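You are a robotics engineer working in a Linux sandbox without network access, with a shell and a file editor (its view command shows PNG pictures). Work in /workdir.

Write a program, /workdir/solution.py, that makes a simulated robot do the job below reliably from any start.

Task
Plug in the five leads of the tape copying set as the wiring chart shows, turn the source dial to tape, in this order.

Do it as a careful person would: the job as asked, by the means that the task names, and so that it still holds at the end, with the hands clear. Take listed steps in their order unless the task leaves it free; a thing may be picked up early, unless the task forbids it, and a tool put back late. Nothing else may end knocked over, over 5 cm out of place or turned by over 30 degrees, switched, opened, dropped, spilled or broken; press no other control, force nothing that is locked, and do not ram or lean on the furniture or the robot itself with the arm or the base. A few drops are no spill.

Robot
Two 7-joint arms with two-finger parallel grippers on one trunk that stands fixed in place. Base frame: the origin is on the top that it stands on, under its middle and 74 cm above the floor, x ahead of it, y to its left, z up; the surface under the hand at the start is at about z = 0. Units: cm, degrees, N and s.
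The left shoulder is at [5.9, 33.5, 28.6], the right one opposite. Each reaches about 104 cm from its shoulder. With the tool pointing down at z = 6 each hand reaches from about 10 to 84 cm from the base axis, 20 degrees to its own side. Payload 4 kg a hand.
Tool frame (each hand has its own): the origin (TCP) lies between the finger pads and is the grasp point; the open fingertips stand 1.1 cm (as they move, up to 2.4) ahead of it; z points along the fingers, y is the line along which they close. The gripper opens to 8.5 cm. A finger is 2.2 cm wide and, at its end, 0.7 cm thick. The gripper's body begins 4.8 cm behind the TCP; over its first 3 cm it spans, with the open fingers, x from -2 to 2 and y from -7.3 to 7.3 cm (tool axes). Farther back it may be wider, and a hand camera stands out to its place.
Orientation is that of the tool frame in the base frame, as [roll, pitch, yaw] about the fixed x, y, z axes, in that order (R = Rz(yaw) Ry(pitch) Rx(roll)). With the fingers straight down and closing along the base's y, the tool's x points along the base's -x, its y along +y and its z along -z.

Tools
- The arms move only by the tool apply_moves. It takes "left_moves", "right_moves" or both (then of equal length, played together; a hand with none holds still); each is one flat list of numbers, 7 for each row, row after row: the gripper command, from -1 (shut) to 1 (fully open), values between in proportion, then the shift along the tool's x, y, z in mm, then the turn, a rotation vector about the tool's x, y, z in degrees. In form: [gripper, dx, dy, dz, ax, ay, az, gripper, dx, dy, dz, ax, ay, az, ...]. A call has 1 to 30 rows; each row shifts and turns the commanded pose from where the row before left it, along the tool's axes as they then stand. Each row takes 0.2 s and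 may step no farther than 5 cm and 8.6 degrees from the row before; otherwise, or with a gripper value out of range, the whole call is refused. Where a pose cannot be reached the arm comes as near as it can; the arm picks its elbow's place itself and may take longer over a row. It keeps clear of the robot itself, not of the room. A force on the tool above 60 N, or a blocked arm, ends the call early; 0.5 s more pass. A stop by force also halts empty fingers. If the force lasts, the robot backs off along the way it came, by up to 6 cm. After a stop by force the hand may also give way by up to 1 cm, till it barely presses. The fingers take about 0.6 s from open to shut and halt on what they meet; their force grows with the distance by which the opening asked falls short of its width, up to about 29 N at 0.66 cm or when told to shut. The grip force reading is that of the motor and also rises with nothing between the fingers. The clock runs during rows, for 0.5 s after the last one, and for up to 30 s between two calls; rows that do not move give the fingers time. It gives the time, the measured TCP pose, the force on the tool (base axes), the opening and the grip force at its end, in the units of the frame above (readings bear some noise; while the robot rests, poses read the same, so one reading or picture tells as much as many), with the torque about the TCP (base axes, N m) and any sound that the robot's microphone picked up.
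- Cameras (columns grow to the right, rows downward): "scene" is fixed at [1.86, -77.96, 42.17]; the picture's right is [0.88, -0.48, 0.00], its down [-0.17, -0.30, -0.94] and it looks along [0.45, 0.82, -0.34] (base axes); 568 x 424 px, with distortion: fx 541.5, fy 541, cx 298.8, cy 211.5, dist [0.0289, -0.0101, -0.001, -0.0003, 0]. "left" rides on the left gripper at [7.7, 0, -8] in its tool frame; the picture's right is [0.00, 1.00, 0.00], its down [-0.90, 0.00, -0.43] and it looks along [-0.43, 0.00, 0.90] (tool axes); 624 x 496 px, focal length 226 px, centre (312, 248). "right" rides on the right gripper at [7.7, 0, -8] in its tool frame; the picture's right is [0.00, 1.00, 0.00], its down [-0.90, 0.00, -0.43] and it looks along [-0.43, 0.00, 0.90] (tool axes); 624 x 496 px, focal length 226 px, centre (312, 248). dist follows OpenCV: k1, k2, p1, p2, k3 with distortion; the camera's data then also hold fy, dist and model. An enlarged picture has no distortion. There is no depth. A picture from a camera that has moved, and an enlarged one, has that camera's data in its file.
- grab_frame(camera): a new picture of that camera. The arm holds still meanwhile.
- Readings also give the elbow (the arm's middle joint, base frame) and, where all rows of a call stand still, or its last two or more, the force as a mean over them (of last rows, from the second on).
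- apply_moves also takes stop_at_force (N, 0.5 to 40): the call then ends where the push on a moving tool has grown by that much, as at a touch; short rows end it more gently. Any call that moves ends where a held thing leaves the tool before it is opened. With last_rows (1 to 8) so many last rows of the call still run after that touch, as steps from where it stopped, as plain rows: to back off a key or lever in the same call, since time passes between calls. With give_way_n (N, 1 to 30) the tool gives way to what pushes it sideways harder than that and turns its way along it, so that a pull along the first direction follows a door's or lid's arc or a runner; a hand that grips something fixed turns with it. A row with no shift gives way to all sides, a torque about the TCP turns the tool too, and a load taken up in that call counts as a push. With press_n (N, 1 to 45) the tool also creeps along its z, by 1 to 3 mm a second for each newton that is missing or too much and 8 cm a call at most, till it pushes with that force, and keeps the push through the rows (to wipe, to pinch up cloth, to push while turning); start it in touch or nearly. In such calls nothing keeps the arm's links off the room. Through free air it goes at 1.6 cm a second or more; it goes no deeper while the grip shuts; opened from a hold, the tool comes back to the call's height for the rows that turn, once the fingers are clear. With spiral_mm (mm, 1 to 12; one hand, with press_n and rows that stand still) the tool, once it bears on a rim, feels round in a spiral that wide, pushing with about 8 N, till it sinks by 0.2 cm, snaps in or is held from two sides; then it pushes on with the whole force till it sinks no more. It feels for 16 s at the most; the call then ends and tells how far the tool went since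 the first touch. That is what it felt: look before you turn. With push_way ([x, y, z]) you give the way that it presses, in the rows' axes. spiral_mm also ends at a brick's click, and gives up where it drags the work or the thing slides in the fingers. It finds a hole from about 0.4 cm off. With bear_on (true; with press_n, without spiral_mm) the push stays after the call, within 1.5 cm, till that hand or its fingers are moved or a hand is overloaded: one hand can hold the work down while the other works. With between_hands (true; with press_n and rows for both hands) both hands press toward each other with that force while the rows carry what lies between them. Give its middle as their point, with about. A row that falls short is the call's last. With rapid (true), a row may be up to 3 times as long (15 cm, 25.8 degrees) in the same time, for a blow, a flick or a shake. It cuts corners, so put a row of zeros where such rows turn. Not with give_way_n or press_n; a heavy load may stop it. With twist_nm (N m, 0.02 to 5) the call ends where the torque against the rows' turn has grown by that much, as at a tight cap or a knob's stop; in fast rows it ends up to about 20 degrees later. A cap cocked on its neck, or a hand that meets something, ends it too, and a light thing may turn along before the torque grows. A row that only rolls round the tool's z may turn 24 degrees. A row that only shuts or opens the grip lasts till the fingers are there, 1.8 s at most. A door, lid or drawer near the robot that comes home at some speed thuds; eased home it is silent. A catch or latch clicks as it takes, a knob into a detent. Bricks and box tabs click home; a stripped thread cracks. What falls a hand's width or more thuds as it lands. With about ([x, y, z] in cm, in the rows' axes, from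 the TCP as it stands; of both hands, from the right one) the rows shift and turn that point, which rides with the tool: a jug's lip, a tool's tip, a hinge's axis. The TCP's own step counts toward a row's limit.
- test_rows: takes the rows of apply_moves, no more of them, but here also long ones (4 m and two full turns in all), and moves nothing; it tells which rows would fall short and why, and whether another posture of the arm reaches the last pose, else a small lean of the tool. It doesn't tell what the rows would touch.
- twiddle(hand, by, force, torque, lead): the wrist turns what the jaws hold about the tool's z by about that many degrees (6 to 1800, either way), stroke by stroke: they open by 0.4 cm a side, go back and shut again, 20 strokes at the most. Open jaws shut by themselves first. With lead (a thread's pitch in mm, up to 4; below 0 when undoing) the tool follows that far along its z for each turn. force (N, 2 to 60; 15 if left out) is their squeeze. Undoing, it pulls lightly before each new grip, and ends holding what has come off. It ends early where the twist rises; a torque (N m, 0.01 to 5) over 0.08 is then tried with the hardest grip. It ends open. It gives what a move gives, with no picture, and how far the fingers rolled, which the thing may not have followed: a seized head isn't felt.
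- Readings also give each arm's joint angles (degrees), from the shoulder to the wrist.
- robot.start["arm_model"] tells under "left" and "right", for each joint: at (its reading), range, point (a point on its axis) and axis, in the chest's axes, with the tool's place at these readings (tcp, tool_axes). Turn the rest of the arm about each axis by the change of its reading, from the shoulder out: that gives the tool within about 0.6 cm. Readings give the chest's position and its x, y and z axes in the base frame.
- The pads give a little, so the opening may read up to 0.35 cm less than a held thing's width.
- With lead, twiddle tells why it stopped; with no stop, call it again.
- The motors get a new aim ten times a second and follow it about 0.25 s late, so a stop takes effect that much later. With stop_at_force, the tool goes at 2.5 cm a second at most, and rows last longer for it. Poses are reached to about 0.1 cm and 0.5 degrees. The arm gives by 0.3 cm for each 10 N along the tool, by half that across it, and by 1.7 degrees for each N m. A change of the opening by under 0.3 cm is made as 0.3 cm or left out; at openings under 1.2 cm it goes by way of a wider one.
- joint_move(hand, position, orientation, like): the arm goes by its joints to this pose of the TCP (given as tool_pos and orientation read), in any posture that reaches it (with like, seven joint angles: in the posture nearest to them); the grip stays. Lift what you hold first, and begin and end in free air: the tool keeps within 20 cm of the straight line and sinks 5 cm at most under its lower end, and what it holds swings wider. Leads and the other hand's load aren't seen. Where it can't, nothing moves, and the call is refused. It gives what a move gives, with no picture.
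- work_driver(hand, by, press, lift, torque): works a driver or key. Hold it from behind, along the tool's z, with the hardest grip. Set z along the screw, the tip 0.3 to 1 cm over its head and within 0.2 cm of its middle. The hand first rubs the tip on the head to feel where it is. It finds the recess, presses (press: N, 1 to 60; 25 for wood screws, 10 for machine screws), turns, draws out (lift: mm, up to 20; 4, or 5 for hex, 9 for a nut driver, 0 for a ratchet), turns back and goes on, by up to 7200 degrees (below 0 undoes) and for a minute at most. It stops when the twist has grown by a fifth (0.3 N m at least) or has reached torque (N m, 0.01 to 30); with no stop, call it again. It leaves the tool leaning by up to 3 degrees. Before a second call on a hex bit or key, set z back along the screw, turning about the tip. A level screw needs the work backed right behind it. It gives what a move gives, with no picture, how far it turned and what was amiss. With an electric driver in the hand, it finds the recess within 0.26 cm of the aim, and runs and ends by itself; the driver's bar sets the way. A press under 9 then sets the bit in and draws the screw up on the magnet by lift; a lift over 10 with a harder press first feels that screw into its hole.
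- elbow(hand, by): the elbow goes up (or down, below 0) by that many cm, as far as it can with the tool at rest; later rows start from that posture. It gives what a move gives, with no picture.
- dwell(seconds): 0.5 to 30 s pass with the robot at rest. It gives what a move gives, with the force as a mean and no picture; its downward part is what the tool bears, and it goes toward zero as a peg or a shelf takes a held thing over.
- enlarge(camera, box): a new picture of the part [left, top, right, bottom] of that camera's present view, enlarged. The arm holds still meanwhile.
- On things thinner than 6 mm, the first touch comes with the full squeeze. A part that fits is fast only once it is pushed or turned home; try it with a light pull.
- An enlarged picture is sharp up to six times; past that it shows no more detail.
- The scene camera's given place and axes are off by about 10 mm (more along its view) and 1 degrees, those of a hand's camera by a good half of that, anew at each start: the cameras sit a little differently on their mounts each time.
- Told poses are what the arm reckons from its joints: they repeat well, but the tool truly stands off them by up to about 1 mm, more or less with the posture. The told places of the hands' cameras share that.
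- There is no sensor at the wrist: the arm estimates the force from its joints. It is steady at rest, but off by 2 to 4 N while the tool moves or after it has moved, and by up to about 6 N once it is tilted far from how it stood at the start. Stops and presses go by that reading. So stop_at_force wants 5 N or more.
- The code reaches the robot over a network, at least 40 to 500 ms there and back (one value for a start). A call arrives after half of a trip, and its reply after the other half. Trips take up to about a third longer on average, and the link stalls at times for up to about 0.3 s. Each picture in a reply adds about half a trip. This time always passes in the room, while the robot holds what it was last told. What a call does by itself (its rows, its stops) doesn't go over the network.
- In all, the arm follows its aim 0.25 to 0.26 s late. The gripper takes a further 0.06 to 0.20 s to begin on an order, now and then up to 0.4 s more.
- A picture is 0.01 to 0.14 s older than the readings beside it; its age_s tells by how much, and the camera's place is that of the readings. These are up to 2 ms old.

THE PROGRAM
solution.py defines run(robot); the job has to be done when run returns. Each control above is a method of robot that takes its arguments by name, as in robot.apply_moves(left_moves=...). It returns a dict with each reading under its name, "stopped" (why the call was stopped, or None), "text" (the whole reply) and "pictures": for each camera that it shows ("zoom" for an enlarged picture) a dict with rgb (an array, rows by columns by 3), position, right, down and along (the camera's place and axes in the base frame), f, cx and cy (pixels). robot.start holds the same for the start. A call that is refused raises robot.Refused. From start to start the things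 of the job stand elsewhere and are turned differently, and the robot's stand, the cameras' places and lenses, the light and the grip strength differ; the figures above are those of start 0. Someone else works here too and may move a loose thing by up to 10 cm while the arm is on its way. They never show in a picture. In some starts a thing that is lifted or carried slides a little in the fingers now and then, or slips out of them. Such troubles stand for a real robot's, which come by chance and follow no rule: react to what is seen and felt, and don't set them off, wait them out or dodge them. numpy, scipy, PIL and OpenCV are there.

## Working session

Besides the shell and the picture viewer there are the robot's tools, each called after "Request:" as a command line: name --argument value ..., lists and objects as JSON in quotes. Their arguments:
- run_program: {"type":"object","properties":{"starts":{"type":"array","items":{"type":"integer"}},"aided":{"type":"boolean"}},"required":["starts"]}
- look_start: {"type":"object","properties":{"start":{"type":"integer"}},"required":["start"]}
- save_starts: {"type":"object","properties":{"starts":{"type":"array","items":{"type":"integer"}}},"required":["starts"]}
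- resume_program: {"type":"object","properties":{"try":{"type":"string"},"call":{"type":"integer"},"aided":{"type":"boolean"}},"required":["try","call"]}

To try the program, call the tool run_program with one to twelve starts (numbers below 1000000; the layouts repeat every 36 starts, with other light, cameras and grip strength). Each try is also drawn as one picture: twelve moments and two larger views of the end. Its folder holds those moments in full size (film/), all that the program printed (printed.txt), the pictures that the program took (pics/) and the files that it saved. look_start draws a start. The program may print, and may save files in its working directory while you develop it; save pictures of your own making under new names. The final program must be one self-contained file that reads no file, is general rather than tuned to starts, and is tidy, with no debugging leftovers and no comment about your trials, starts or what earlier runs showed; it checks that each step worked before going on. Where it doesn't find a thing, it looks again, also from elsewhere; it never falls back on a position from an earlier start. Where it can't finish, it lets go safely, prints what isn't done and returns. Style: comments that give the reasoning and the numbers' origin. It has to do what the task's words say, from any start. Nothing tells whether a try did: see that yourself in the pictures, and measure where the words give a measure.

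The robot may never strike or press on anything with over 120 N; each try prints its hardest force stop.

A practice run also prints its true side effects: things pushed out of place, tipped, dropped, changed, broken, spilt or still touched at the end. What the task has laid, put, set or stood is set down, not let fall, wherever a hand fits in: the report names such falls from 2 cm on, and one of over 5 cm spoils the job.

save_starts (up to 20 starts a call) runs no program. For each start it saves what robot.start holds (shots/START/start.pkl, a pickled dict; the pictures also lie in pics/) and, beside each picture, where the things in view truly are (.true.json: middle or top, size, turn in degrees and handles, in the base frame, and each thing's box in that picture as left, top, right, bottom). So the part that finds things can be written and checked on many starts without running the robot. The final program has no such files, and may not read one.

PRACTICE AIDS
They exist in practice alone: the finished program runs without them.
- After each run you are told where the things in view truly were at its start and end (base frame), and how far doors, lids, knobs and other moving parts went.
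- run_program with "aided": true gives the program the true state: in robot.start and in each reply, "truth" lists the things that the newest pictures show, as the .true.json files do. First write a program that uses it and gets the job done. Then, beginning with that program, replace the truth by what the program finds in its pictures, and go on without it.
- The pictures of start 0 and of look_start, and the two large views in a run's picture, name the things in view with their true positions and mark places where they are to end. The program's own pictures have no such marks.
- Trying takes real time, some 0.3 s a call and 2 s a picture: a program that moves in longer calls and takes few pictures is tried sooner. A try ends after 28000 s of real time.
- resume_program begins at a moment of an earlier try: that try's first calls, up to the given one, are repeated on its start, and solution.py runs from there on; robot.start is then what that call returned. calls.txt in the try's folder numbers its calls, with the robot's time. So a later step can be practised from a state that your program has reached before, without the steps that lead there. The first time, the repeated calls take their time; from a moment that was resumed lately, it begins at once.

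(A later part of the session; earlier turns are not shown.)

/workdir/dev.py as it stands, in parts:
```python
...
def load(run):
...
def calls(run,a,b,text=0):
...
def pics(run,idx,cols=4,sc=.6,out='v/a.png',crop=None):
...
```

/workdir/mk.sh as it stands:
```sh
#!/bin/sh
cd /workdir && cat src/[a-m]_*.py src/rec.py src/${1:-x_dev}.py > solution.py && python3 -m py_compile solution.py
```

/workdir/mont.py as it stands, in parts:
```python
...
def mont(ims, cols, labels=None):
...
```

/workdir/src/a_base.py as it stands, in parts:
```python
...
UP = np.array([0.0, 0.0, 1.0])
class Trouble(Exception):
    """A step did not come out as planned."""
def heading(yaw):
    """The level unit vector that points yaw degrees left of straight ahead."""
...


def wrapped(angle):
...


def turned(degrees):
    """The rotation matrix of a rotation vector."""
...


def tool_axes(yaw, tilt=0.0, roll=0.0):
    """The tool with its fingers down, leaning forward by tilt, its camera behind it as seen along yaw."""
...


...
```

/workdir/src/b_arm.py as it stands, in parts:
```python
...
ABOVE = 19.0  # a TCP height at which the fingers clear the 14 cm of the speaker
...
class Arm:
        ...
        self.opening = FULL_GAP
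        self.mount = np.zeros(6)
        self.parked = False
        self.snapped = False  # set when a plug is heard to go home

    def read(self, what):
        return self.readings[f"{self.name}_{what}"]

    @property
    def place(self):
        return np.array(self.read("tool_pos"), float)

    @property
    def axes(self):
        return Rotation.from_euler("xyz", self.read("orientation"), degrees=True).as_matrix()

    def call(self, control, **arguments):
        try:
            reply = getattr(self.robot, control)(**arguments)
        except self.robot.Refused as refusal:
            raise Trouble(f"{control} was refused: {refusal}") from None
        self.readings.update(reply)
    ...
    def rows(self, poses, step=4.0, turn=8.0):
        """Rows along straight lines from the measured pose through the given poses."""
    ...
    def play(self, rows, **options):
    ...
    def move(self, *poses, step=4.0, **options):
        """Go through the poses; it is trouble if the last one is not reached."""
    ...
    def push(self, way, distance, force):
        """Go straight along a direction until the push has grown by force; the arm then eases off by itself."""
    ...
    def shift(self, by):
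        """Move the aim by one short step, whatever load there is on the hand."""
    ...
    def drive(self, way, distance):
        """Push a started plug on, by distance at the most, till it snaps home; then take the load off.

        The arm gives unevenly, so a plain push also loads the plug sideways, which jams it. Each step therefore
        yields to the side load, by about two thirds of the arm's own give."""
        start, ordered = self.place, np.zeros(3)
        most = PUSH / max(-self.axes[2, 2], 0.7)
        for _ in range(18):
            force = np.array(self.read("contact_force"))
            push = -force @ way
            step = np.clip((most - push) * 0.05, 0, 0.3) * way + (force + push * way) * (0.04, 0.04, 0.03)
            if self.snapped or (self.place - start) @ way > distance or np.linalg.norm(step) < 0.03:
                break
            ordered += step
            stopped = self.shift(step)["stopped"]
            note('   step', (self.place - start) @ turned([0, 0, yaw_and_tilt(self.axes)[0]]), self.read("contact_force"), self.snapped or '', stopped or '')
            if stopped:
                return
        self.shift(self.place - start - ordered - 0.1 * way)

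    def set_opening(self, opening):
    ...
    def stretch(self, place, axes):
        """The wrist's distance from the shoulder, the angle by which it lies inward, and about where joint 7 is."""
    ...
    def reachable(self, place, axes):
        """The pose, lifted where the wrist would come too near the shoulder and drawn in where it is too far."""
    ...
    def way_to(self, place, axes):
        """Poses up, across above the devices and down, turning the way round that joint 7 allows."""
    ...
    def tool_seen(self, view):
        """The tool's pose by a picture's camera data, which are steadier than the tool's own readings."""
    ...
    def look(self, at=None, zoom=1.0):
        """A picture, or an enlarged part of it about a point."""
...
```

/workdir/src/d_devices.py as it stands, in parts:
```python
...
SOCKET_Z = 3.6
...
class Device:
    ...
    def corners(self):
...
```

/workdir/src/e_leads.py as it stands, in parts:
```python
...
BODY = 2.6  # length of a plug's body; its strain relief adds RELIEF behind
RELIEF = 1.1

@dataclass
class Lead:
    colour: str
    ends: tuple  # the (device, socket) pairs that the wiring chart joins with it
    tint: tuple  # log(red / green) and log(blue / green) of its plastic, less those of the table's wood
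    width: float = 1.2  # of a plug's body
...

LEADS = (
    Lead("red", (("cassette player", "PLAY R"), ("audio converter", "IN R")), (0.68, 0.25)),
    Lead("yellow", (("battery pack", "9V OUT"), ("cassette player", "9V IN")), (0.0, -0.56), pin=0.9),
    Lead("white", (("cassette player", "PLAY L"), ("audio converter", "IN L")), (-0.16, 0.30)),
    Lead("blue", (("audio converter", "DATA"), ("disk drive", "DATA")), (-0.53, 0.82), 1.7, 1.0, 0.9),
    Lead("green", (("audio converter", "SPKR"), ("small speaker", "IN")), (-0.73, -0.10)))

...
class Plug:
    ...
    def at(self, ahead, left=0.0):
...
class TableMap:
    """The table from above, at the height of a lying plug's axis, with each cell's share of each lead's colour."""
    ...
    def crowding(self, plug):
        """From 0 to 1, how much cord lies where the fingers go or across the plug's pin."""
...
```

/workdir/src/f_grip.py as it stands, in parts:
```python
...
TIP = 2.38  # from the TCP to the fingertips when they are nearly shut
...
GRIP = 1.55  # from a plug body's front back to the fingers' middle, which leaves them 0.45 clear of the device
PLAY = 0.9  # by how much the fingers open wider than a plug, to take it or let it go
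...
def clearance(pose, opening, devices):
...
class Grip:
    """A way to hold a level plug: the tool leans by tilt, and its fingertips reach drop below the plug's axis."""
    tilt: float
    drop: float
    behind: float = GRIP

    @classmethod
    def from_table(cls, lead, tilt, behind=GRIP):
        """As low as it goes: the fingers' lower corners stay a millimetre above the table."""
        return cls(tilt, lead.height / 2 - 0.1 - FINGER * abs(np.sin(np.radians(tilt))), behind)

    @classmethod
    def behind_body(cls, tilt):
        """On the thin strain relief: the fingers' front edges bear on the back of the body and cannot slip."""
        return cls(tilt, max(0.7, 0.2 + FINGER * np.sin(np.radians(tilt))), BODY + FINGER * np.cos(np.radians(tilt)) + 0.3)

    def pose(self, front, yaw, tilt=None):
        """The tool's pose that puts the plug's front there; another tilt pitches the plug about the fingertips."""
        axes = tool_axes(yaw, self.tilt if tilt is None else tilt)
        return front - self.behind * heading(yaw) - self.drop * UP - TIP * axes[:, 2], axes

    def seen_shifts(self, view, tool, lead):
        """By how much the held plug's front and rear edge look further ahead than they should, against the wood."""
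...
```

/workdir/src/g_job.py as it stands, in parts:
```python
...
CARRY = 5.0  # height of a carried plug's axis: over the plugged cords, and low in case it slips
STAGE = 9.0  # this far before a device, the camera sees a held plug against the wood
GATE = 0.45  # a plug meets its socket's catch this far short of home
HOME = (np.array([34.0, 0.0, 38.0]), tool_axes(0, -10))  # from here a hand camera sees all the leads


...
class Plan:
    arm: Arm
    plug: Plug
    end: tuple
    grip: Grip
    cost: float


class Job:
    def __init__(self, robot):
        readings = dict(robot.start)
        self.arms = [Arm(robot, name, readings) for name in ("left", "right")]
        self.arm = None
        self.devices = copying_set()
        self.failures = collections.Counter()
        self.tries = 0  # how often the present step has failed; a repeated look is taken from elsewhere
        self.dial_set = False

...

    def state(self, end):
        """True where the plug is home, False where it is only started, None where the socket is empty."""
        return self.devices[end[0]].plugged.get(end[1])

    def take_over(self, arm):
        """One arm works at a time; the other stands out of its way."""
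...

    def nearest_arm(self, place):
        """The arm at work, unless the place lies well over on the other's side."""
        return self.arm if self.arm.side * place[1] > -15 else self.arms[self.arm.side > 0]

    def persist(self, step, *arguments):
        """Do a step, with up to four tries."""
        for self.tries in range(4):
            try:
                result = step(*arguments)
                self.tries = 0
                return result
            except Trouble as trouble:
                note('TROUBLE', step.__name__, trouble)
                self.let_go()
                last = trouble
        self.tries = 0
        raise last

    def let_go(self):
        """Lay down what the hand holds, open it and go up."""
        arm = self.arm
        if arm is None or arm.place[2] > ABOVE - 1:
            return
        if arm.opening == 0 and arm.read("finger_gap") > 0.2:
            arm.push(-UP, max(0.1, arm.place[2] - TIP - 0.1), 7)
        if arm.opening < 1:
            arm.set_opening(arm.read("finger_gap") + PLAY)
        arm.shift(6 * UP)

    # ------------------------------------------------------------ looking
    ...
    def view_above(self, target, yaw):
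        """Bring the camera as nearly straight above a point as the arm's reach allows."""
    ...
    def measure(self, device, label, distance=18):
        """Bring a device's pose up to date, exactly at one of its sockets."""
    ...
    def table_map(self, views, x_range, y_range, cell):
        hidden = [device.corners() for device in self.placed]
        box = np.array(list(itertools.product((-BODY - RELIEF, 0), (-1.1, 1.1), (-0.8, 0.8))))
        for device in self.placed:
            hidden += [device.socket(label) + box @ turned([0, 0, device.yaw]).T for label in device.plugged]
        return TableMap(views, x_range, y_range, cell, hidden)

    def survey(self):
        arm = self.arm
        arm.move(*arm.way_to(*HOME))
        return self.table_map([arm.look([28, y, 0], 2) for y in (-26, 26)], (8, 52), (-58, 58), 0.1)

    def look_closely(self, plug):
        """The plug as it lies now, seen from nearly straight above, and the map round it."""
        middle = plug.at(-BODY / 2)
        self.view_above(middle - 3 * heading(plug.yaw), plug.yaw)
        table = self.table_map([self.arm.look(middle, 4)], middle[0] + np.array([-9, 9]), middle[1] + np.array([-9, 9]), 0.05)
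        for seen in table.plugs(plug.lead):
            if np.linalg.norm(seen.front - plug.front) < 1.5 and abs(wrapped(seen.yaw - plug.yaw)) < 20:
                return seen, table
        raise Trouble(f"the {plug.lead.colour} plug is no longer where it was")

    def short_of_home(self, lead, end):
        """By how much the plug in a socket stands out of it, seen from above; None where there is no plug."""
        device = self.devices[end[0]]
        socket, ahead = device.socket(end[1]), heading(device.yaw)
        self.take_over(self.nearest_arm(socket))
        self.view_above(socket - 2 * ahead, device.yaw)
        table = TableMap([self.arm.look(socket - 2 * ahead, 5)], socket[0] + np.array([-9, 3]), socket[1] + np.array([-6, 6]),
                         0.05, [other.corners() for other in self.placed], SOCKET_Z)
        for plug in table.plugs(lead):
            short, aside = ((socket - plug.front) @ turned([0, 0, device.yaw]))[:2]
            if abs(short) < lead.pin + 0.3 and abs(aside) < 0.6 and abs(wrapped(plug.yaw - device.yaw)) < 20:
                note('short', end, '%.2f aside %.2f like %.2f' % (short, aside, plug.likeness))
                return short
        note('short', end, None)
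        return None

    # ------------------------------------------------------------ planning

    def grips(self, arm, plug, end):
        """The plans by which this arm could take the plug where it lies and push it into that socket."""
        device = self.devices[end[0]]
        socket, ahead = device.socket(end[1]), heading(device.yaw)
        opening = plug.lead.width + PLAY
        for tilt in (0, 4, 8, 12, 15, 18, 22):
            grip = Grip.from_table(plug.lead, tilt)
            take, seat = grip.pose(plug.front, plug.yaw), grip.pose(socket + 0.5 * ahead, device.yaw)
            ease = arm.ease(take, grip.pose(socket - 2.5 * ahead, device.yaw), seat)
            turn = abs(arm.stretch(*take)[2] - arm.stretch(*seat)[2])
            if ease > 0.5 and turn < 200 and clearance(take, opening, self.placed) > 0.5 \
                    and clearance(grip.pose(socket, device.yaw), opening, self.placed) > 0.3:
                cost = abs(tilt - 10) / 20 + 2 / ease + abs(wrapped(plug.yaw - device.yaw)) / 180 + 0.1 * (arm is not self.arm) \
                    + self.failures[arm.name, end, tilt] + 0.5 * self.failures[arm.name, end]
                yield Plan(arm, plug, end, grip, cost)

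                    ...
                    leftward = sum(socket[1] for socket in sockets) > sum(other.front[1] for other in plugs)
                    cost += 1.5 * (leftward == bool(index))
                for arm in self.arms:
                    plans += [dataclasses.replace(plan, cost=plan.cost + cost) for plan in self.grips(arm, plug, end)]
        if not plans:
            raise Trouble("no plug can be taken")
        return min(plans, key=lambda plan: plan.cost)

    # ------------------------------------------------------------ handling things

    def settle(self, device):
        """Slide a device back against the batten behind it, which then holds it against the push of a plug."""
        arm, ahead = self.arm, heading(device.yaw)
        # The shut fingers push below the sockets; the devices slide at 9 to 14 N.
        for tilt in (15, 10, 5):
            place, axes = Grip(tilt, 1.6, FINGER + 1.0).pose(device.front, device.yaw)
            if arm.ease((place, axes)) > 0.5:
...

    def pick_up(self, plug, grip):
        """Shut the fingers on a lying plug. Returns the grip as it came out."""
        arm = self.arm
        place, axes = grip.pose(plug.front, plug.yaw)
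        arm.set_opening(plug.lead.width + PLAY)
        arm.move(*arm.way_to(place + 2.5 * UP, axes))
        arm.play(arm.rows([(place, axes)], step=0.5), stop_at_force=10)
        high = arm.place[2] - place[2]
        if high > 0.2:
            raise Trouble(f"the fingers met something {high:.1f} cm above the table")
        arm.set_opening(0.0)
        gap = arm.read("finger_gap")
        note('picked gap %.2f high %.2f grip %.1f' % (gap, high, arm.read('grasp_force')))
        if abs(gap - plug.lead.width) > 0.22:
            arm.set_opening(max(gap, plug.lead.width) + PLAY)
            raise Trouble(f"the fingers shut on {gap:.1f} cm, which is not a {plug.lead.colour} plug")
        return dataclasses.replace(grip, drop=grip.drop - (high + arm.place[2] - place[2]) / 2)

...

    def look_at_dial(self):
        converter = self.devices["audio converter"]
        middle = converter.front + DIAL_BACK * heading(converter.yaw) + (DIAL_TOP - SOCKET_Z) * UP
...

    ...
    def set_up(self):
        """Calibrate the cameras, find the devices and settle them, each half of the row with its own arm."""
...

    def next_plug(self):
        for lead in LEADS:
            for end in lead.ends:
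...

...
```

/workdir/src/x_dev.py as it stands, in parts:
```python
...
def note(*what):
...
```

View /workdir/v/a.png

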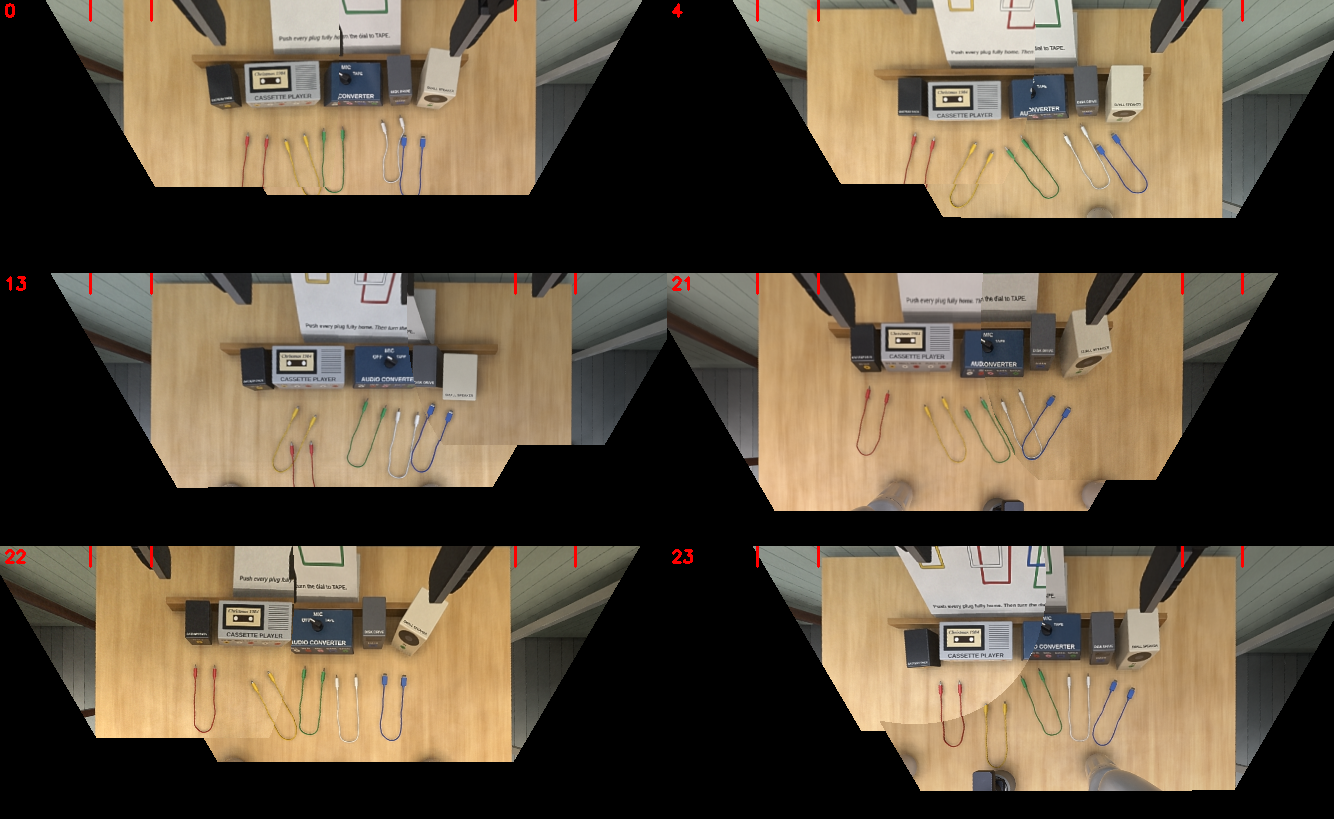

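View /workdir/v/b.png

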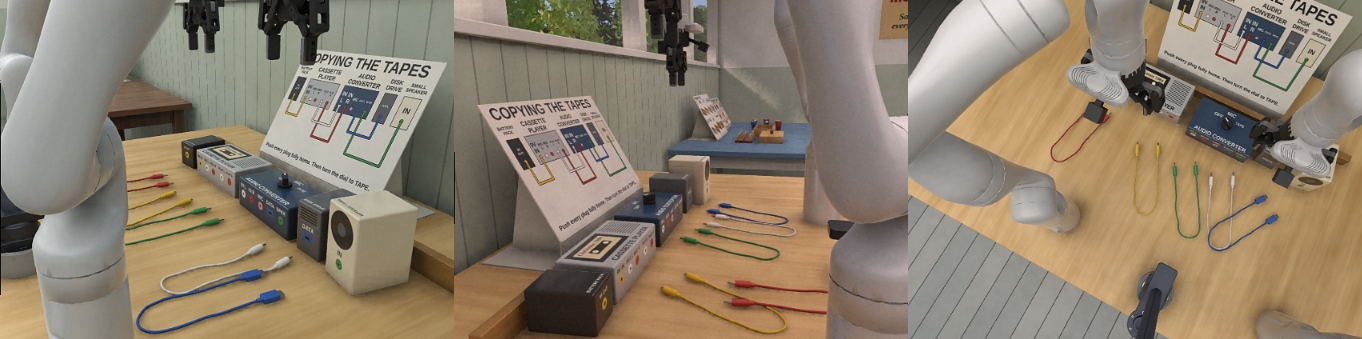

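```bash
cd /workdir && python3 - <<'E'
s=open('src/g_job.py').read()

def cut(s,a,b,new):
    i=s.index(a); j=s.index(b,i)
    return s[:i]+new+s[j:]

s=s.replace('''HOME = (np.array([34.0, 0.0, 38.0]), tool_axes(0, -10))  # from here a hand camera sees all the leads
''','''HANGING = 44.0  # held by one plug at this height, a lead hangs clear of the table
TABLE = 64.0  # the table's ends are 69 from the middle of the row
HOME = (np.array([34.0, 0.0, 38.0]), tool_axes(0, -10))
''')
s=s.replace('''        self.tries = 0  # how''','''        self.lies_at = {}  # for each lead, the y at which it was last seen or laid
        self.tries = 0  # how''')
s=s.replace('''    def state(self, end):''','''    @property
    def middle(self):
        """The middle of the row's front, on the table."""
        return (self.devices["cassette player"].front * 0.27 + self.devices["audio converter"].front * 0.73) * (1, 1, 0)

    def state(self, end):''')
s=cut(s,'    def nearest_arm','    def persist','''    def arm_for(self, y):
        """The arm at work, unless that place lies well over on the other's side."""
        return self.arm if self.arm and self.arm.side * y > -10 else self.arms[int(y < 0)]

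''')
s=s.replace('self.take_over(self.nearest_arm(socket))','self.take_over(self.arm_for(socket[1]))')
s=s.replace('(-1.1, 1.1), (-0.8, 0.8))))','(-1.5, 1.5), (-0.8, 0.8))))')
s=cut(s,'    def survey(self)','    def look_closely','''    def survey(self, y):
        """A map of the table before the devices, for half a metre to either side of y."""
        self.take_over(self.arm_for(y))
        arm, x = self.arm, self.middle[0]
        arm.move(*arm.way_to(np.array([x - 12 + 3 * (self.tries % 2), np.clip(y, -40, 40), 38.0]), HOME[1]))
        y_range = np.clip([y - 50, y + 50], self.middle[1] - TABLE, self.middle[1] + TABLE)
        return self.table_map([arm.look([x - 18, y + aside, 0], 2) for aside in (-22, 22)], (8, x + 14), y_range, 0.1)

    def loose_plugs(self, lead):
        """The lead's plugs that lie on the table, the left one first, and a map that shows them."""
        count = sum(self.state(end) is None for end in lead.ends)
        best = [], None
        for y in (self.lies_at.get(lead.colour, self.middle[1]), self.middle[1] + 30, self.middle[1] - 30):
            table = self.survey(y)
            best = max(best, (table.plugs(lead)[:count], table), key=lambda found: len(found[0]))
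            if len(best[0]) == count:
                break
        plugs, table = best
        if not plugs:
            raise Trouble(f"no loose plug of the {lead.colour} lead is to be seen")
        for other in LEADS:
            seen = table.plugs(other, 0.6) if other.colour not in self.lies_at else []
            if seen:
                self.lies_at[other.colour] = np.mean([plug.front[1] for plug in seen])
        self.lies_at[lead.colour] = np.mean([plug.front[1] for plug in plugs])
        return sorted(plugs, key=lambda plug: -plug.at(-BODY - RELIEF)[1]), table

''')
s=cut(s,'    def short_of_home','    # ------------------------------------------------------------ planning','''    def plug_in_socket(self, lead, end):
        """The plug that sticks in a socket, seen from above; None where there is none."""
        device = self.devices[end[0]]
        socket, ahead = device.socket(end[1]), heading(device.yaw)
        self.take_over(self.arm_for(socket[1]))
        self.view_above(socket - 3 * ahead, device.yaw)
        table = TableMap([self.arm.look(socket - 2 * ahead, 5)], socket[0] + np.array([-9, 3]), socket[1] + np.array([-6, 6]),
                         0.05, [other.corners() for other in self.placed], SOCKET_Z)
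        for plug in table.plugs(lead):
            if np.linalg.norm((plug.front - socket)[:2]) < 1.5 and abs(wrapped(plug.yaw - device.yaw)) < 20:
                note('in socket', end, ((socket - plug.front) @ turned([0, 0, device.yaw]))[:2], 'yaw %.1f like %.2f' % (plug.yaw - device.yaw, plug.likeness))
                return dataclasses.replace(plug, front=np.array([*plug.front[:2], SOCKET_Z]))
        note('in socket', end, None)
        return None

''')
s=cut(s,'    def grips(self','    # ------------------------------------------------------------ handling','''    def takes(self, plug, tilts, turns=(0,)):
        """The ways in which an arm could take a plug where it lies. Those that have failed before cost more."""
        for arm, tilt, turn in itertools.product(self.arms, tilts, turns):
            grip = Grip.from_table(plug.lead, tilt, turn)
            pose = grip.pose(plug.front, plug.yaw)
            if arm.ease(pose) > 0.5 and clearance(pose, plug.lead.width + PLAY, self.placed) > 0.5:
                yield Plan(arm, plug, grip, 2 / arm.ease(pose) + 0.1 * (arm is not self.arm) + 0.3 * bool(turn) + 0.5 * sum(
                    (failed.arm is arm) + (failed.grip == grip) + 2 for failed in self.failed
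                    if np.linalg.norm(failed.plug.front - plug.front) < 1))

    def can_put(self, plan, front, yaw):
        """Whether the plan's arm can bring its plug to that pose without passing the end of joint 7's travel."""
        take, put = plan.grip.pose(plan.plug.front, plan.plug.yaw), plan.grip.pose(front, yaw)
        return plan.arm.ease(put) > 0.5 and abs(plan.arm.stretch(*take)[2] - plan.arm.stretch(*put)[2]) < 180 \\
            and clearance(put, plan.plug.lead.width + PLAY, self.placed) > 0.3

    def insertions(self, plug, end):
        """The plans by which a plug could go from where it lies into that socket."""
        device = self.devices[end[0]]
        socket, ahead = device.socket(end[1]), heading(device.yaw)
        for plan in self.takes(plug, (0, 4, 8, 12, 15, 18, 22)):
            ease = plan.arm.ease(*(plan.grip.pose(socket + way * ahead, device.yaw) for way in (-2.5, 0.5)))
            if ease > 0.5 and self.can_put(plan, socket, device.yaw):
                yield dataclasses.replace(plan, end=end, cost=plan.cost + 2 / ease + abs(plan.grip.tilt - 10) / 20)

''')
s=s.replace('''    plug: Plug
    end: tuple
    grip: Grip
    cost: float
''','''    plug: Plug
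    grip: Grip
    cost: float
    end: tuple = None
''')
s=s.replace('''        self.failures = collections.Counter()
''','''        self.failed = []  # plans that came to nothing
        self.presses = collections.Counter()
''')
s=cut(s,'    def pick_up(self','    def look_at_dial','''    def pick_up(self, plan):
        """Look at a plan's plug from near by and shut the fingers on it. Returns the plug and the grip as it came out."""
        self.take_over(plan.arm)
        arm, grip = plan.arm, plan.grip
        self.failed.append(plan)  # until it has worked
        plug, table = self.look_closely(plan.plug, plan.plug.yaw + grip.turn)
        note('plug', plug.front, 'yaw %.0f like %.2f crowd %.2f' % (plug.yaw, plug.likeness, table.crowding(plug)))
        place, axes = grip.pose(plug.front, plug.yaw)
        arm.set_opening(plug.lead.width + PLAY)
        arm.move(*arm.way_to(place + 2.5 * UP, axes))
        arm.play(arm.rows([(place, axes)], step=0.5), stop_at_force=10)
        high = arm.place[2] - place[2]
        if high > 0.2:
            raise Trouble(f"the fingers met something {high:.1f} cm above the table")
        arm.set_opening(0.0)
        gap = arm.read("finger_gap")
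        note('picked gap %.2f high %.2f grip %.1f' % (gap, high, arm.read('grasp_force')))
        if abs(gap - plug.lead.width) > 0.22:
            arm.set_opening(max(gap, plug.lead.width) + PLAY)
            raise Trouble(f"the fingers shut on {gap:.1f} cm, which is not a {plug.lead.colour} plug")
        return plug, dataclasses.replace(grip, drop=grip.drop - (high + arm.place[2] - place[2]) / 2)

    def carry(self, plug, grip, front, yaw):
        """Lift a lying plug and take it there. Upright, the tool comes nearer to its own shoulder."""
        start = plug.front * (1, 1, 0) + CARRY * UP
        turn = wrapped(yaw - plug.yaw)
        poses = [grip.pose(start, plug.yaw)]
        for share in np.linspace(0, 1, 5)[1:]:
            choices = [grip.pose(start + share * (front - start), plug.yaw + share * turn, grip.tilt + lean)
                       for lean in sorted(range(-24, 25, 4), key=abs)]
            poses.append(max(choices, key=lambda pose: min(self.arm.ease(pose), 1.5)))
        self.arm.move(*poses, step=2.0, stop_at_force=SNAG)
        self.check_grip(plug.lead)

    def check_grip(self, lead):
        if abs(self.arm.read("finger_gap") - lead.width) > 0.22:
            raise Trouble(f"the {lead.colour} plug slipped out of the fingers")

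    def lay_aside(self, lead, side):
        """Lift a lead out of the heap by one plug, which frees it of the others, and lay it beyond the row's end."""
        plugs, table = self.loose_plugs(lead)
        if min(side * (plug.front[1] - self.middle[1]) for plug in plugs) > 40:
            return
        yaw = 20 * side  # the way that this side's wrist likes it
        spot = self.middle + (-7, 53 * side, lead.height / 2)
        plans = [dataclasses.replace(plan, cost=plan.cost + 6 * table.crowding(plug) + abs(plan.grip.tilt) / 20)
                 for plug in plugs for plan in self.takes(plug, (0, 10, -10), (0, 180))
                 if plan.arm.side == side and self.can_put(plan, spot, yaw)]
        if not plans:
            raise Trouble(f"the {lead.colour} lead is out of reach")
        plan = min(plans, key=lambda plan: plan.cost)
        note('ASIDE', lead.colour, plan.arm.name, plan.grip, 'cost %.1f' % plan.cost)
        plug, grip = self.pick_up(plan)
        arm, ahead = plan.arm, heading(yaw)
        # The cord keeps the bend of its U. The far plug lands first, then the hand goes back and forth to lay the U.
        across = heading(yaw + 90) * (4 if plan.plug is plugs[0] else -4)
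        path = [(plug.front * (1, 1, 0) + CARRY * UP, plug.yaw), (plug.at(-6) + HANGING * UP, plug.yaw),
                (spot - across + 3 * ahead + HANGING * UP, yaw), (spot - across + 3 * ahead + (HANGING - 6) * UP, yaw),
                (spot - across / 2 - 12 * ahead + 21 * UP, yaw), (spot + across - 11 * ahead + 12 * UP, yaw), (spot + across + 2 * UP, yaw)]
        arm.move(*(arm.reachable(*grip.pose(*point)) for point in path), step=1.5)
        self.check_grip(lead)
        self.let_go()
        self.lies_at[lead.colour] = spot[1]
        self.failed.remove(plan)
        self.survey(spot[1])

    def release(self, ahead):
        """Let go of a plug in a socket and rise clear of it."""
        self.arm.set_opening(2.6)
        self.arm.shift(4 * UP - 0.5 * ahead)

    def connect(self, plan):
        """Take a plug from the table and push it into its socket."""
        self.take_over(plan.arm)
        arm, lead = plan.arm, plan.plug.lead
        device, label = self.devices[plan.end[0]], plan.end[1]
        self.measure(device, label)
        socket, ahead = device.socket(label), heading(device.yaw)
        before, over = socket - (lead.pin + 0.7) * ahead, (CARRY - SOCKET_Z) * UP
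        plug, grip = self.pick_up(plan)
        self.carry(plug, grip, socket - STAGE * ahead + over, device.yaw)
        view = arm.look(arm.place + arm.axes[:, 2] * 2, 5)
        front, rear = grip.seen_shifts(view, arm.tool_seen(view), lead)
        note('held %.2f %.2f gap %.2f' % (front, rear, arm.read("finger_gap")))
        if abs(front - rear) < 0.3 and abs(front + rear) < 1.0:
            grip = dataclasses.replace(grip, behind=grip.behind + (front + rear) / 2)
        elif self.tries < 2:
            raise Trouble(f"the {lead.colour} plug sits askew in the fingers")
        arm.move(grip.pose(before + over, device.yaw), grip.pose(before, device.yaw), step=1.0, stop_at_force=SNAG)
        arm.move(grip.pose(before + 0.2 * ahead, device.yaw))
        self.check_grip(lead)
        arm.snapped = False
        arm.push(ahead, lead.pin + 2.0, 15)
        seat = grip.pose(socket, device.yaw)[0]
        short = (seat - arm.place) @ ahead
        note('pushed short %.2f' % short, arm.read('contact_force'), arm.snapped)
        # A pin that stands on the device's front comes away freely; one that has entered holds on.
        if not arm.snapped and short > lead.pin - 0.2 and not arm.push(-ahead, 5.0, 6)["stopped"]:
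            raise Trouble(f"the {lead.colour} plug missed the socket {label}")
        arm.drive(ahead, short + 1.2)
        self.check_grip(lead)
        note('DONE' if arm.snapped else 'STARTED', plan.end, arm.read('contact_force'), (arm.place - seat) @ turned([0, 0, device.yaw]))
        device.plugged[label] = arm.snapped
        self.failed.remove(plan)
        self.release(ahead)

    def press_home(self, lead, end):
        """Push a started plug home from behind its body, where the pads slid on it."""
        device, label = self.devices[end[0]], end[1]
        plug = self.plug_in_socket(lead, end)
        if plug is None:
            del device.plugged[label]
            return
        ahead = heading(device.yaw)
        # The more the tool leans, the harder the wrist can push.
        for tilt, arm in itertools.product((35, 25, 10, 0) if self.presses[end] else (10, 0), sorted(self.arms, key=lambda arm: arm is not self.arm)):
            place, axes = Grip.behind_body(tilt).pose(plug.front, device.yaw)
            if arm.ease((place, axes), (place + 2 * ahead, axes)) > 1:
                break
        self.presses[end] += 1
        self.take_over(arm)
        arm.set_opening(2.6)
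        arm.move(*arm.way_to(place + 3 * UP, axes))
        arm.move((place, axes), step=1.0, stop_at_force=10)
        arm.set_opening(0.0)
        arm.snapped = False
        note('regrip tilt', tilt, arm.name, arm.read('finger_gap'))
        arm.drive(ahead, 2.0)
        note('DONE' if arm.snapped else 'STARTED', end, arm.read('contact_force'))
        device.plugged[label] = arm.snapped
        self.release(ahead)

''')
s=s.replace('''    def look_closely(self, plug):''','''    def look_closely(self, plug, yaw):''').replace('self.view_above(middle - 3 * heading(plug.yaw), plug.yaw)','self.view_above(middle - 3 * heading(yaw), yaw)')
s=s.replace('''        if arm is None or arm.place[2] > ABOVE - 1:
            return
        if arm.opening == 0 and arm.read("finger_gap") > 0.2:
            arm.push(-UP, max(0.1, arm.place[2] - TIP - 0.1), 7)
        if arm.opening < 1:
            arm.set_opening(arm.read("finger_gap") + PLAY)
        arm.shift(6 * UP)
''','''        if arm is None:
            return
        if arm.opening == 0 and arm.read("finger_gap") > 0.2:
            arm.push(-UP, max(0.1, arm.place[2] - TIP - 0.15), 7)
        if arm.opening < 1:
            arm.set_opening(arm.read("finger_gap") + PLAY)
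        if arm.place[2] < ABOVE - 6:
            arm.shift(6 * UP)
''')
s=s.replace('''GATE = 0.45''','''SNAG = 9.0  # a pull on a carried plug that would begin to drag a device
GATE = 0.45''')
s=s[:s.index('    def next_plug')]+'''    def next_plug(self, lead):
        """Get one more of the lead's plugs into its socket."""
        for end in lead.ends:
            if self.state(end) is False:
                return self.press_home(lead, end)
        plugs, table = self.loose_plugs(lead)
        ends = [end for end in lead.ends if self.state(end) is None]
        # The plug on the side to which the lead must go leads the way, so that the cord is not crossed.
        leftward = np.mean([self.devices[name].socket(label)[1] for name, label in ends]) > self.lies_at[lead.colour]
        plans = [dataclasses.replace(plan, cost=plan.cost + 6 * table.crowding(plug) + 1.5 * (leftward == bool(index)))
                 for index, (plug, end) in enumerate(zip(plugs, ends)) for plan in self.insertions(plug, end)]
        if not plans:
            raise Trouble("no plug can be taken")
        plan = min(plans, key=lambda plan: plan.cost)
        note('PLAN', plan.arm.name, lead.colour, plan.end, plan.grip.tilt, 'cost %.1f' % plan.cost)
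        self.connect(plan)

    def work(self):
        self.set_up()
        leads = {lead.colour: lead for lead in LEADS}
        self.persist(self.lay_aside, leads["green"], -1)
        self.persist(self.lay_aside, leads["yellow"], 1)
        if ONLY_ASIDE:
            self.survey(self.middle[1])
            return
        for lead in LEADS:
            for _ in range(8):
                if not all(self.state(end) for end in lead.ends):
                    self.persist(self.next_plug, lead)
        for lead in LEADS:
            for end in lead.ends:
                self.plug_in_socket(lead, end)
        self.persist(self.turn_dial)


ONLY_ASIDE = True
'''
open('src/g_job.py','w').write(s)

s=open('src/f_grip.py').read()
s=s.replace('''    behind: float = GRIP

    @classmethod
    def from_table(cls, lead, tilt, behind=GRIP):''','''    behind: float = GRIP
    turn: float = 0.0  # 180 puts the camera on the side of the pin

    @classmethod
    def from_table(cls, lead, tilt, turn):''').replace("abs(np.sin(np.radians(tilt))), behind)","abs(np.sin(np.radians(tilt))), GRIP, turn)")
s=s.replace("axes = tool_axes(yaw, self.tilt if","axes = tool_axes(yaw + self.turn, self.tilt if")
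open('src/f_grip.py','w').write(s)

s=open('src/e_leads.py').read()
a=s.index('LEADS = ('); b=s.index('\n\n\n@dataclass\nclass Plug')
s=s[:a]+'''LEADS = (
    Lead("white", (("cassette player", "PLAY L"), ("audio converter", "IN L")), (-0.16, 0.30)),
    Lead("red", (("cassette player", "PLAY R"), ("audio converter", "IN R")), (0.68, 0.25)),
    Lead("yellow", (("battery pack", "9V OUT"), ("cassette player", "9V IN")), (0.0, -0.56), pin=0.9),
    Lead("blue", (("audio converter", "DATA"), ("disk drive", "DATA")), (-0.53, 0.82), 1.7, 1.0, 0.9),
    Lead("green", (("audio converter", "SPKR"), ("small speaker", "IN")), (-0.73, -0.10)))'''+s[b:]
s=s.replace('@dataclass\nclass Plug','@dataclass(eq=False)\nclass Plug')
open('src/e_leads.py','w').write(s)
s=open('src/g_job.py').read().replace('@dataclass\nclass Plan','@dataclass(eq=False)\nclass Plan'); open('src/g_job.py','w').write(s)

s=open('src/b_arm.py').read()
s=s.replace('''            step = np.clip((most - push) * 0.05, 0, 0.3) * way + (force + push * way) * (0.04, 0.04, 0.03)
            if self.snapped or (self.place - start) @ way > distance or np.linalg.norm(step) < 0.03:''','''            gone = (self.place - start) @ way
            step = np.clip((most - push) * 0.05, 0, 0.3) * way + (force + push * way) * (0.04, 0.04, 0.03) \\
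                - 0.6 * (self.place - start - gone * way)
            if self.snapped or gone > distance or np.linalg.norm(step) < 0.03:''')
s=s.replace("yields to the side load, by about two thirds of the arm's own give.","yields to the side load, by about two thirds of the arm's own give, but does not follow a device that turns.")
open('src/b_arm.py','w').write(s)
E
./mk.sh && python3 - <<'E'
from dev import *
pics('runs/017_start0',[152,468],cols=2,sc=.7)
E
```

```text
(no output)
```

Request:
run_program --starts '[8,26,3,20]'

```text
start 8: the program ran to its end; ended at 264 s after 161 calls; force stops 0; side effects: none; picture: runs/018_start8/film.png
truly, at the start (base frame, cm): red lead middle [23.3, 33.8, 0.3]; red plug middle [35.5, 32.2, 0.6], turned -112.0 degrees; red plug middle [33.0, 26.3, 0.6], turned -112.0 degrees; yellow lead middle [26.9, 21.7, 0.3]; yellow plug middle [38.2, 17.4, 0.6], turned -126.0 degrees; yellow plug middle [34.4, 12.2, 0.6], turned -126.0 degrees; green lead middle [25.8, -1.1, 0.4]; green plug middle [35.6, 6.5, 0.6], turned -62.0 degrees; green plug middle [37.9, 0.7, 0.6], turned -70.0 degrees; white lead middle [23.9, -2.1, 0.5]; white plug middle [36.2, -6.5, 0.6], turned -119.0 degrees; white plug middle [30.7, -11.6, 0.6], turned -129.0 degrees; blue lead middle [28.4, -23.1, 0.3]; blue plug middle [40.4, -24.7, 0.5], turned -113.0 degrees; blue plug middle [37.8, -30.6, 0.5], turned -113.0 degrees; source dial middle [52.9, -7.0, 8.1], turned to 0.0 degrees (shut 0.0, open 120.0)
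truly, at the end (base frame, cm): red lead middle [23.3, 33.8, 0.3]; red plug middle [35.5, 32.2, 0.6], turned -112.0 degrees; red plug middle [33.0, 26.3, 0.6], turned -112.0 degrees; yellow lead middle [26.8, 45.4, 0.3]; yellow plug middle [32.8, 54.7, 0.6], turned -63.0 degrees; yellow plug middle [40.2, 48.3, 0.7], turned -68.0 degrees; green lead middle [23.7, -54.9, 0.5]; green plug middle [28.0, -41.2, 0.6], turned -33.0 degrees; green plug middle [37.8, -56.9, 0.8], turned -87.0 degrees; white lead middle [24.9, -48.1, 0.6]; white plug middle [33.1, -54.1, 0.6], turned 102.0 degrees; white plug middle [35.6, -34.4, 0.6], turned 145.0 degrees; blue lead middle [28.5, -23.2, 0.3]; blue plug middle [40.4, -24.8, 0.5], turned -111.0 degrees; blue plug middle [37.9, -30.7, 0.5], turned -113.0 degrees; source dial middle [53.0, -6.9, 8.1], turned to 0.0 degrees (shut 0.0, open 120.0)
truly, parts that move: source dial turns from 0 (shut) to 120 (open) degrees: 0 at the start, 0 to 0 on the way, 0 at the end
seated 0 dial False started 0 troubles 0

start 26: the program ran to its end; ended at 265 s after 160 calls; force stops 0; side effects: none; picture: runs/018_start26/film.png
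truly, at the start (base frame, cm): red lead middle [28.4, 25.9, 0.3]; red plug middle [37.2, 34.6, 0.6], turned -60.0 degrees; red plug middle [40.2, 28.9, 0.6], turned -60.0 degrees; yellow lead middle [19.3, 20.4, 0.4]; yellow plug middle [30.9, 17.8, 0.7], turned -118.0 degrees; yellow plug middle [28.3, 11.9, 0.6], turned -120.0 degrees; green lead middle [28.4, 1.7, 0.5]; green plug middle [39.1, 8.0, 0.6], turned -68.0 degrees; green plug middle [40.4, 2.5, 0.6], turned -74.0 degrees; white lead middle [24.2, 0.2, 0.3]; white plug middle [35.6, -4.1, 0.7], turned -124.0 degrees; white plug middle [32.4, -9.0, 0.6], turned -124.0 degrees; blue lead middle [27.9, -20.1, 0.3]; blue plug middle [39.6, -17.3, 0.5], turned -92.0 degrees; blue plug middle [39.4, -23.7, 0.5], turned -92.0 degrees; source dial middle [51.0, -1.9, 8.1], turned to 0.0 degrees (shut 0.0, open 120.0)
truly, at the end (base frame, cm): red lead middle [28.4, 25.9, 0.3]; red plug middle [37.2, 34.6, 0.6], turned -60.0 degrees; red plug middle [40.2, 28.9, 0.6], turned -60.0 degrees; yellow lead middle [25.1, 50.0, 0.3]; yellow plug middle [31.2, 58.6, 0.6], turned -68.0 degrees; yellow plug middle [38.5, 53.2, 0.7], turned -68.0 degrees; green lead middle [24.9, -45.3, 0.4]; green plug middle [35.6, -47.8, 0.6], turned -122.0 degrees; green plug middle [35.9, -51.8, 0.8], turned -108.0 degrees; white lead middle [34.6, -31.0, 0.4]; white plug middle [29.2, -24.2, 0.6], turned -123.0 degrees; white plug middle [33.6, -18.5, 0.9], turned 169.0 degrees; blue lead middle [27.8, -20.2, 0.2]; blue plug middle [39.6, -17.3, 0.5], turned -87.0 degrees; blue plug middle [39.2, -23.7, 0.5], turned -93.0 degrees; source dial middle [51.3, -1.8, 8.1], turned to 0.0 degrees (shut 0.0, open 120.0)
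truly, parts that move: source dial turns from 0 (shut) to 120 (open) degrees: 0 at the start, 0 to 0 on the way, 0 at the end
seated 0 dial False started 0 troubles 0

start 3: the program ran to its end; ended at 330 s after 161 calls; force stops 0; side effects: none; picture: runs/018_start3/film.png
truly, at the start (base frame, cm): red lead middle [20.8, 22.1, 0.4]; red plug middle [32.7, 25.2, 0.6], turned -90.0 degrees; red plug middle [32.6, 18.9, 0.6], turned -91.0 degrees; yellow lead middle [27.3, 18.6, 0.3]; yellow plug middle [39.1, 21.3, 0.6], turned -92.0 degrees; yellow plug middle [38.8, 14.9, 0.6], turned -92.0 degrees; green lead middle [24.7, 4.0, 0.3]; green plug middle [35.8, 9.5, 0.6], turned -78.0 degrees; green plug middle [37.0, 3.3, 0.6], turned -78.0 degrees; white lead middle [22.5, -10.8, 0.3]; white plug middle [32.9, -4.2, 0.6], turned -73.0 degrees; white plug middle [34.8, -10.3, 0.6], turned -73.0 degrees; blue lead middle [20.1, -24.3, 0.3]; blue plug middle [29.2, -16.4, 0.5], turned -65.0 degrees; blue plug middle [32.0, -22.2, 0.5], turned -65.0 degrees; source dial middle [51.2, -1.6, 8.1], turned to 0.0 degrees (shut 0.0, open 120.0)
truly, at the end (base frame, cm): red lead middle [21.6, 21.8, 0.3]; red plug middle [32.7, 25.2, 0.6], turned -90.0 degrees; red plug middle [33.7, 22.5, 0.6], turned -73.0 degrees; yellow lead middle [26.5, 49.8, 0.3]; yellow plug middle [32.3, 58.3, 0.6], turned -69.0 degrees; yellow plug middle [39.9, 53.4, 0.7], turned -66.0 degrees; green lead middle [26.6, -41.6, 0.3]; green plug middle [40.2, -44.1, 0.7], turned -112.0 degrees; green plug middle [33.1, -51.2, 0.6], turned -120.0 degrees; white lead middle [22.5, -10.8, 0.3]; white plug middle [32.9, -4.2, 0.6], turned -73.0 degrees; white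 plug middle [34.8, -10.3, 0.6], turned -73.0 degrees; blue lead middle [20.1, -24.3, 0.3]; blue plug middle [29.2, -16.4, 0.5], turned -65.0 degrees; blue plug middle [32.0, -22.2, 0.5], turned -65.0 degrees; source dial middle [53.0, -1.4, 8.1], turned to 0.0 degrees (shut 0.0, open 120.0)
truly, parts that move: source dial turns from 0 (shut) to 120 (open) degrees: 0 at the start, 0 to 0 on the way, 0 at the end
seated 0 dial False started 0 troubles 0

start 20: the program ran to its end; ended at 79 s after 52 calls; force stops 0; side effects: none; picture: runs/018_start20/film.png
truly, at the start (base frame, cm): red lead middle [27.5, 28.4, 0.3]; red plug middle [38.9, 32.9, 0.6], turned -84.0 degrees; red plug middle [39.6, 26.6, 0.6], turned -84.0 degrees; yellow lead middle [28.8, 13.1, 0.3]; yellow plug middle [38.3, 20.6, 0.6], turned -67.0 degrees; yellow plug middle [40.8, 14.8, 0.6], turned -67.0 degrees; green lead middle [23.8, -0.1, 0.3]; green plug middle [34.1, 6.0, 0.6], turned -73.0 degrees; green plug middle [36.3, 0.7, 0.6], turned -77.0 degrees; white lead middle [24.0, -4.7, 0.5]; white plug middle [37.2, -7.7, 0.6], turned -112.0 degrees; white plug middle [31.5, -13.0, 0.6], turned -113.0 degrees; blue lead middle [26.2, -30.6, 0.3]; blue plug middle [34.7, -21.9, 0.5], turned -60.0 degrees; blue plug middle [37.9, -27.5, 0.5], turned -60.0 degrees; source dial middle [52.2, -1.8, 8.1], turned to 0.0 degrees (shut 0.0, open 120.0)
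truly, at the end (base frame, cm): red lead middle [27.5, 28.4, 0.3]; red plug middle [38.9, 32.9, 0.6], turned -84.0 degrees; red plug middle [39.6, 26.6, 0.6], turned -84.0 degrees; yellow lead middle [28.8, 13.1, 0.3]; yellow plug middle [38.3, 20.6, 0.6], turned -67.0 degrees; yellow plug middle [40.8, 14.8, 0.6], turned -67.0 degrees; green lead middle [23.8, -0.1, 0.3]; green plug middle [34.1, 6.0, 0.6], turned -73.0 degrees; green plug middle [36.3, 0.7, 0.6], turned -77.0 degrees; white lead middle [24.0, -4.7, 0.5]; white plug middle [37.2, -7.7, 0.6], turned -112.0 degrees; white plug middle [31.5, -13.0, 0.6], turned -113.0 degrees; blue lead middle [26.2, -30.6, 0.3]; blue plug middle [34.7, -21.9, 0.5], turned -60.0 degrees; blue plug middle [37.9, -27.5, 0.5], turned -60.0 degrees; source dial middle [52.2, -1.8, 8.1], turned to 0.0 degrees (shut 0.0, open 120.0)
truly, parts that move: source dial turns from 0 (shut) to 120 (open) degrees: 0 at the start, 0 to 0 on the way, 0 at the end
, in move
    raise Trouble(f"the {self.name} hand ended {miss:.1f} cm off its goal ({reply['stopped'] or 'out of reach'})")
<run_path>.Trouble: the left hand ended 4.7 cm off its goal (out of reach)

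seated 0 dial False started 0 troubles 0
```

```bash
cd /workdir && for s in 8 26 3 20; do echo == $s; grep -v socket runs/018_start$s/notes.txt | cut -c1-130; done; python3 - <<'E'
from dev import *
ims=[];lab=[]
for s in (8,26,3):
    for m in pickle.load(open(f'runs/018_start{s}/dev.pkl','rb'))['maps']:
        if m['cell']>.08:
            c=np.zeros((480,1100,3),np.uint8); r=m['rgb'][:480,:1100][::-1,::-1,::-1]; c[-r.shape[0]:,:r.shape[1]]=r
            ims.append(cv2.resize(c,None,fx=.42,fy=.42,interpolation=cv2.INTER_AREA)); lab.append(f"{s}:{m['i']}")
    print(len(ims))
cv2.imwrite('v/a.png',mont(ims,3,lab))
calls('runs/018_start20',46,52)
E
```

```text
== 8
42 settled battery pack 0.5
48 settled cassette player 0.3
99 settled small speaker 0.8
105 settled disk drive 1.7
111 settled audio converter 0.0
116 ASIDE green right Grip(tilt=0, drop=np.float64(0.5), behind=1.55, turn=0) cost 0.1
119 plug [39.18  1.09  0.6 ] yaw 20 like 0.97 crowd 0.00
123 picked gap 1.19 high 0.06 grip 29.8
140 ASIDE yellow left Grip(tilt=0, drop=np.float64(0.5), behind=1.55, turn=0) cost 0.2
143 plug [35.69 11.4   0.6 ] yaw -36 like 0.97 crowd 0.00
147 picked gap 1.19 high 0.07 grip 29.3
== 26
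42 settled battery pack 2.0
48 settled cassette player 0.6
99 settled small speaker 2.4
105 settled disk drive 1.0
111 settled audio converter 0.1
116 ASIDE green right Grip(tilt=0, drop=np.float64(0.5), behind=1.55, turn=0) cost 0.1
119 plug [41.58  2.92  0.6 ] yaw 16 like 0.97 crowd 0.00
123 picked gap 1.21 high 0.01 grip 41.8
139 ASIDE yellow left Grip(tilt=0, drop=np.float64(0.5), behind=1.55, turn=0) cost 0.4
142 plug [29.49 11.18  0.6 ] yaw -30 like 0.88 crowd 0.00
146 picked gap 1.21 high -0.04 grip 41.7
== 3
42 settled battery pack 0.7
48 settled cassette player 2.1
99 settled small speaker 3.2
105 settled disk drive 0.8
111 settled audio converter 1.8
116 ASIDE green right Grip(tilt=0, drop=np.float64(0.5), behind=1.55, turn=0) cost 0.1
119 plug [37.06  9.81  0.6 ] yaw 11 like 0.97 crowd 0.00
123 picked gap 1.20 high 0.02 grip 28.1
140 ASIDE yellow left Grip(tilt=0, drop=np.float64(0.5), behind=1.55, turn=0) cost 0.2
143 plug [40.38 15.    0.6 ] yaw -2 like 0.97 crowd 0.00
147 picked gap 1.20 high 0.00 grip 28.1
== 20
42 settled battery pack 2.1
48 settled cassette player 0.4
52 Traceback (most recent call last):
  File "solution.py", line 1229, in run
    job.work()
    ~~~~~~~~^^
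  File "solution.py", line 1169, in work
    self.set_up()
    ~~~~~~~~~~~^^
  File "solution.py", line 1144, in set_up
    self.take_over(self.arms[1])
    ~~~~~~~~~~~~~~^^^^^^^^^^^^^^
  File "solution.py", line 739, in take_over
    self.arm.move(*self.arm.way_to(*HOME))
    ~~~~~~~~~~~~~^^^^^^^^^^^^^^^^^^^^^^^^^
  File "solution.py", line 149, in move
    raise Trouble(f"the {self.name} hand ended {miss:.1f} cm off its goal ({reply['stopped'] or 'out of reach'})")
<run_path>.Trouble: the left hand ended 4.7 cm off its goal (out of reach)

5
10
15
46 68.8 l 2 sum [0. 0. 0.]  [44.17, 22.4, 8.25] [-179.9, 14.6, 178.2] F [-0.7, 0.3, 0.9] gap 0.0 21.7  
47 70.9 l 4 sum [11. -0. 38.] {'stop_at_force': 10} [44.06, 22.36, 4.29] [179.9, 15.0, 178.2] F [-0.3, -0.7, 1.5] gap 0.0 21.5  
48 74.2 l 25 sum [-48.  -0.  13.] {'stop_at_force': 22} [45.44, 22.19, 4.32] [179.9, 14.3, 177.9] F [-1.4, -0.7, -0.7] gap 0.0 21.9  stopped in row 13 (left hand): the force
49 74.9 l 1 sum [15. -0. -4.]  [43.93, 22.42, 4.32] [-179.8, 15.1, 177.9] F [-0.2, -0.6, -1.1] gap 0.0 21.8  
50 75.9 l 2 sum [-16.  -0. -58.]  [43.94, 22.38, 10.33] [-179.9, 15.0, 178.0] F [-0.8, 0.2, -2.0] gap 0.0 21.9  
51 78.7 l 12 sum [  58. -226. -278.]  [35.64, 3.45, 35.01] [-179.8, -5.7, 179.7] F [-0.9, 0.3, -0.1] gap 0.0 21.8  
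52 79.4 l 2 sum [ 20. -35. -28.]  [35.57, 3.42, 35.12] [-179.7, -5.6, 179.8] F [-0.4, 0.6, -0.9] gap 0.0 21.5  
```

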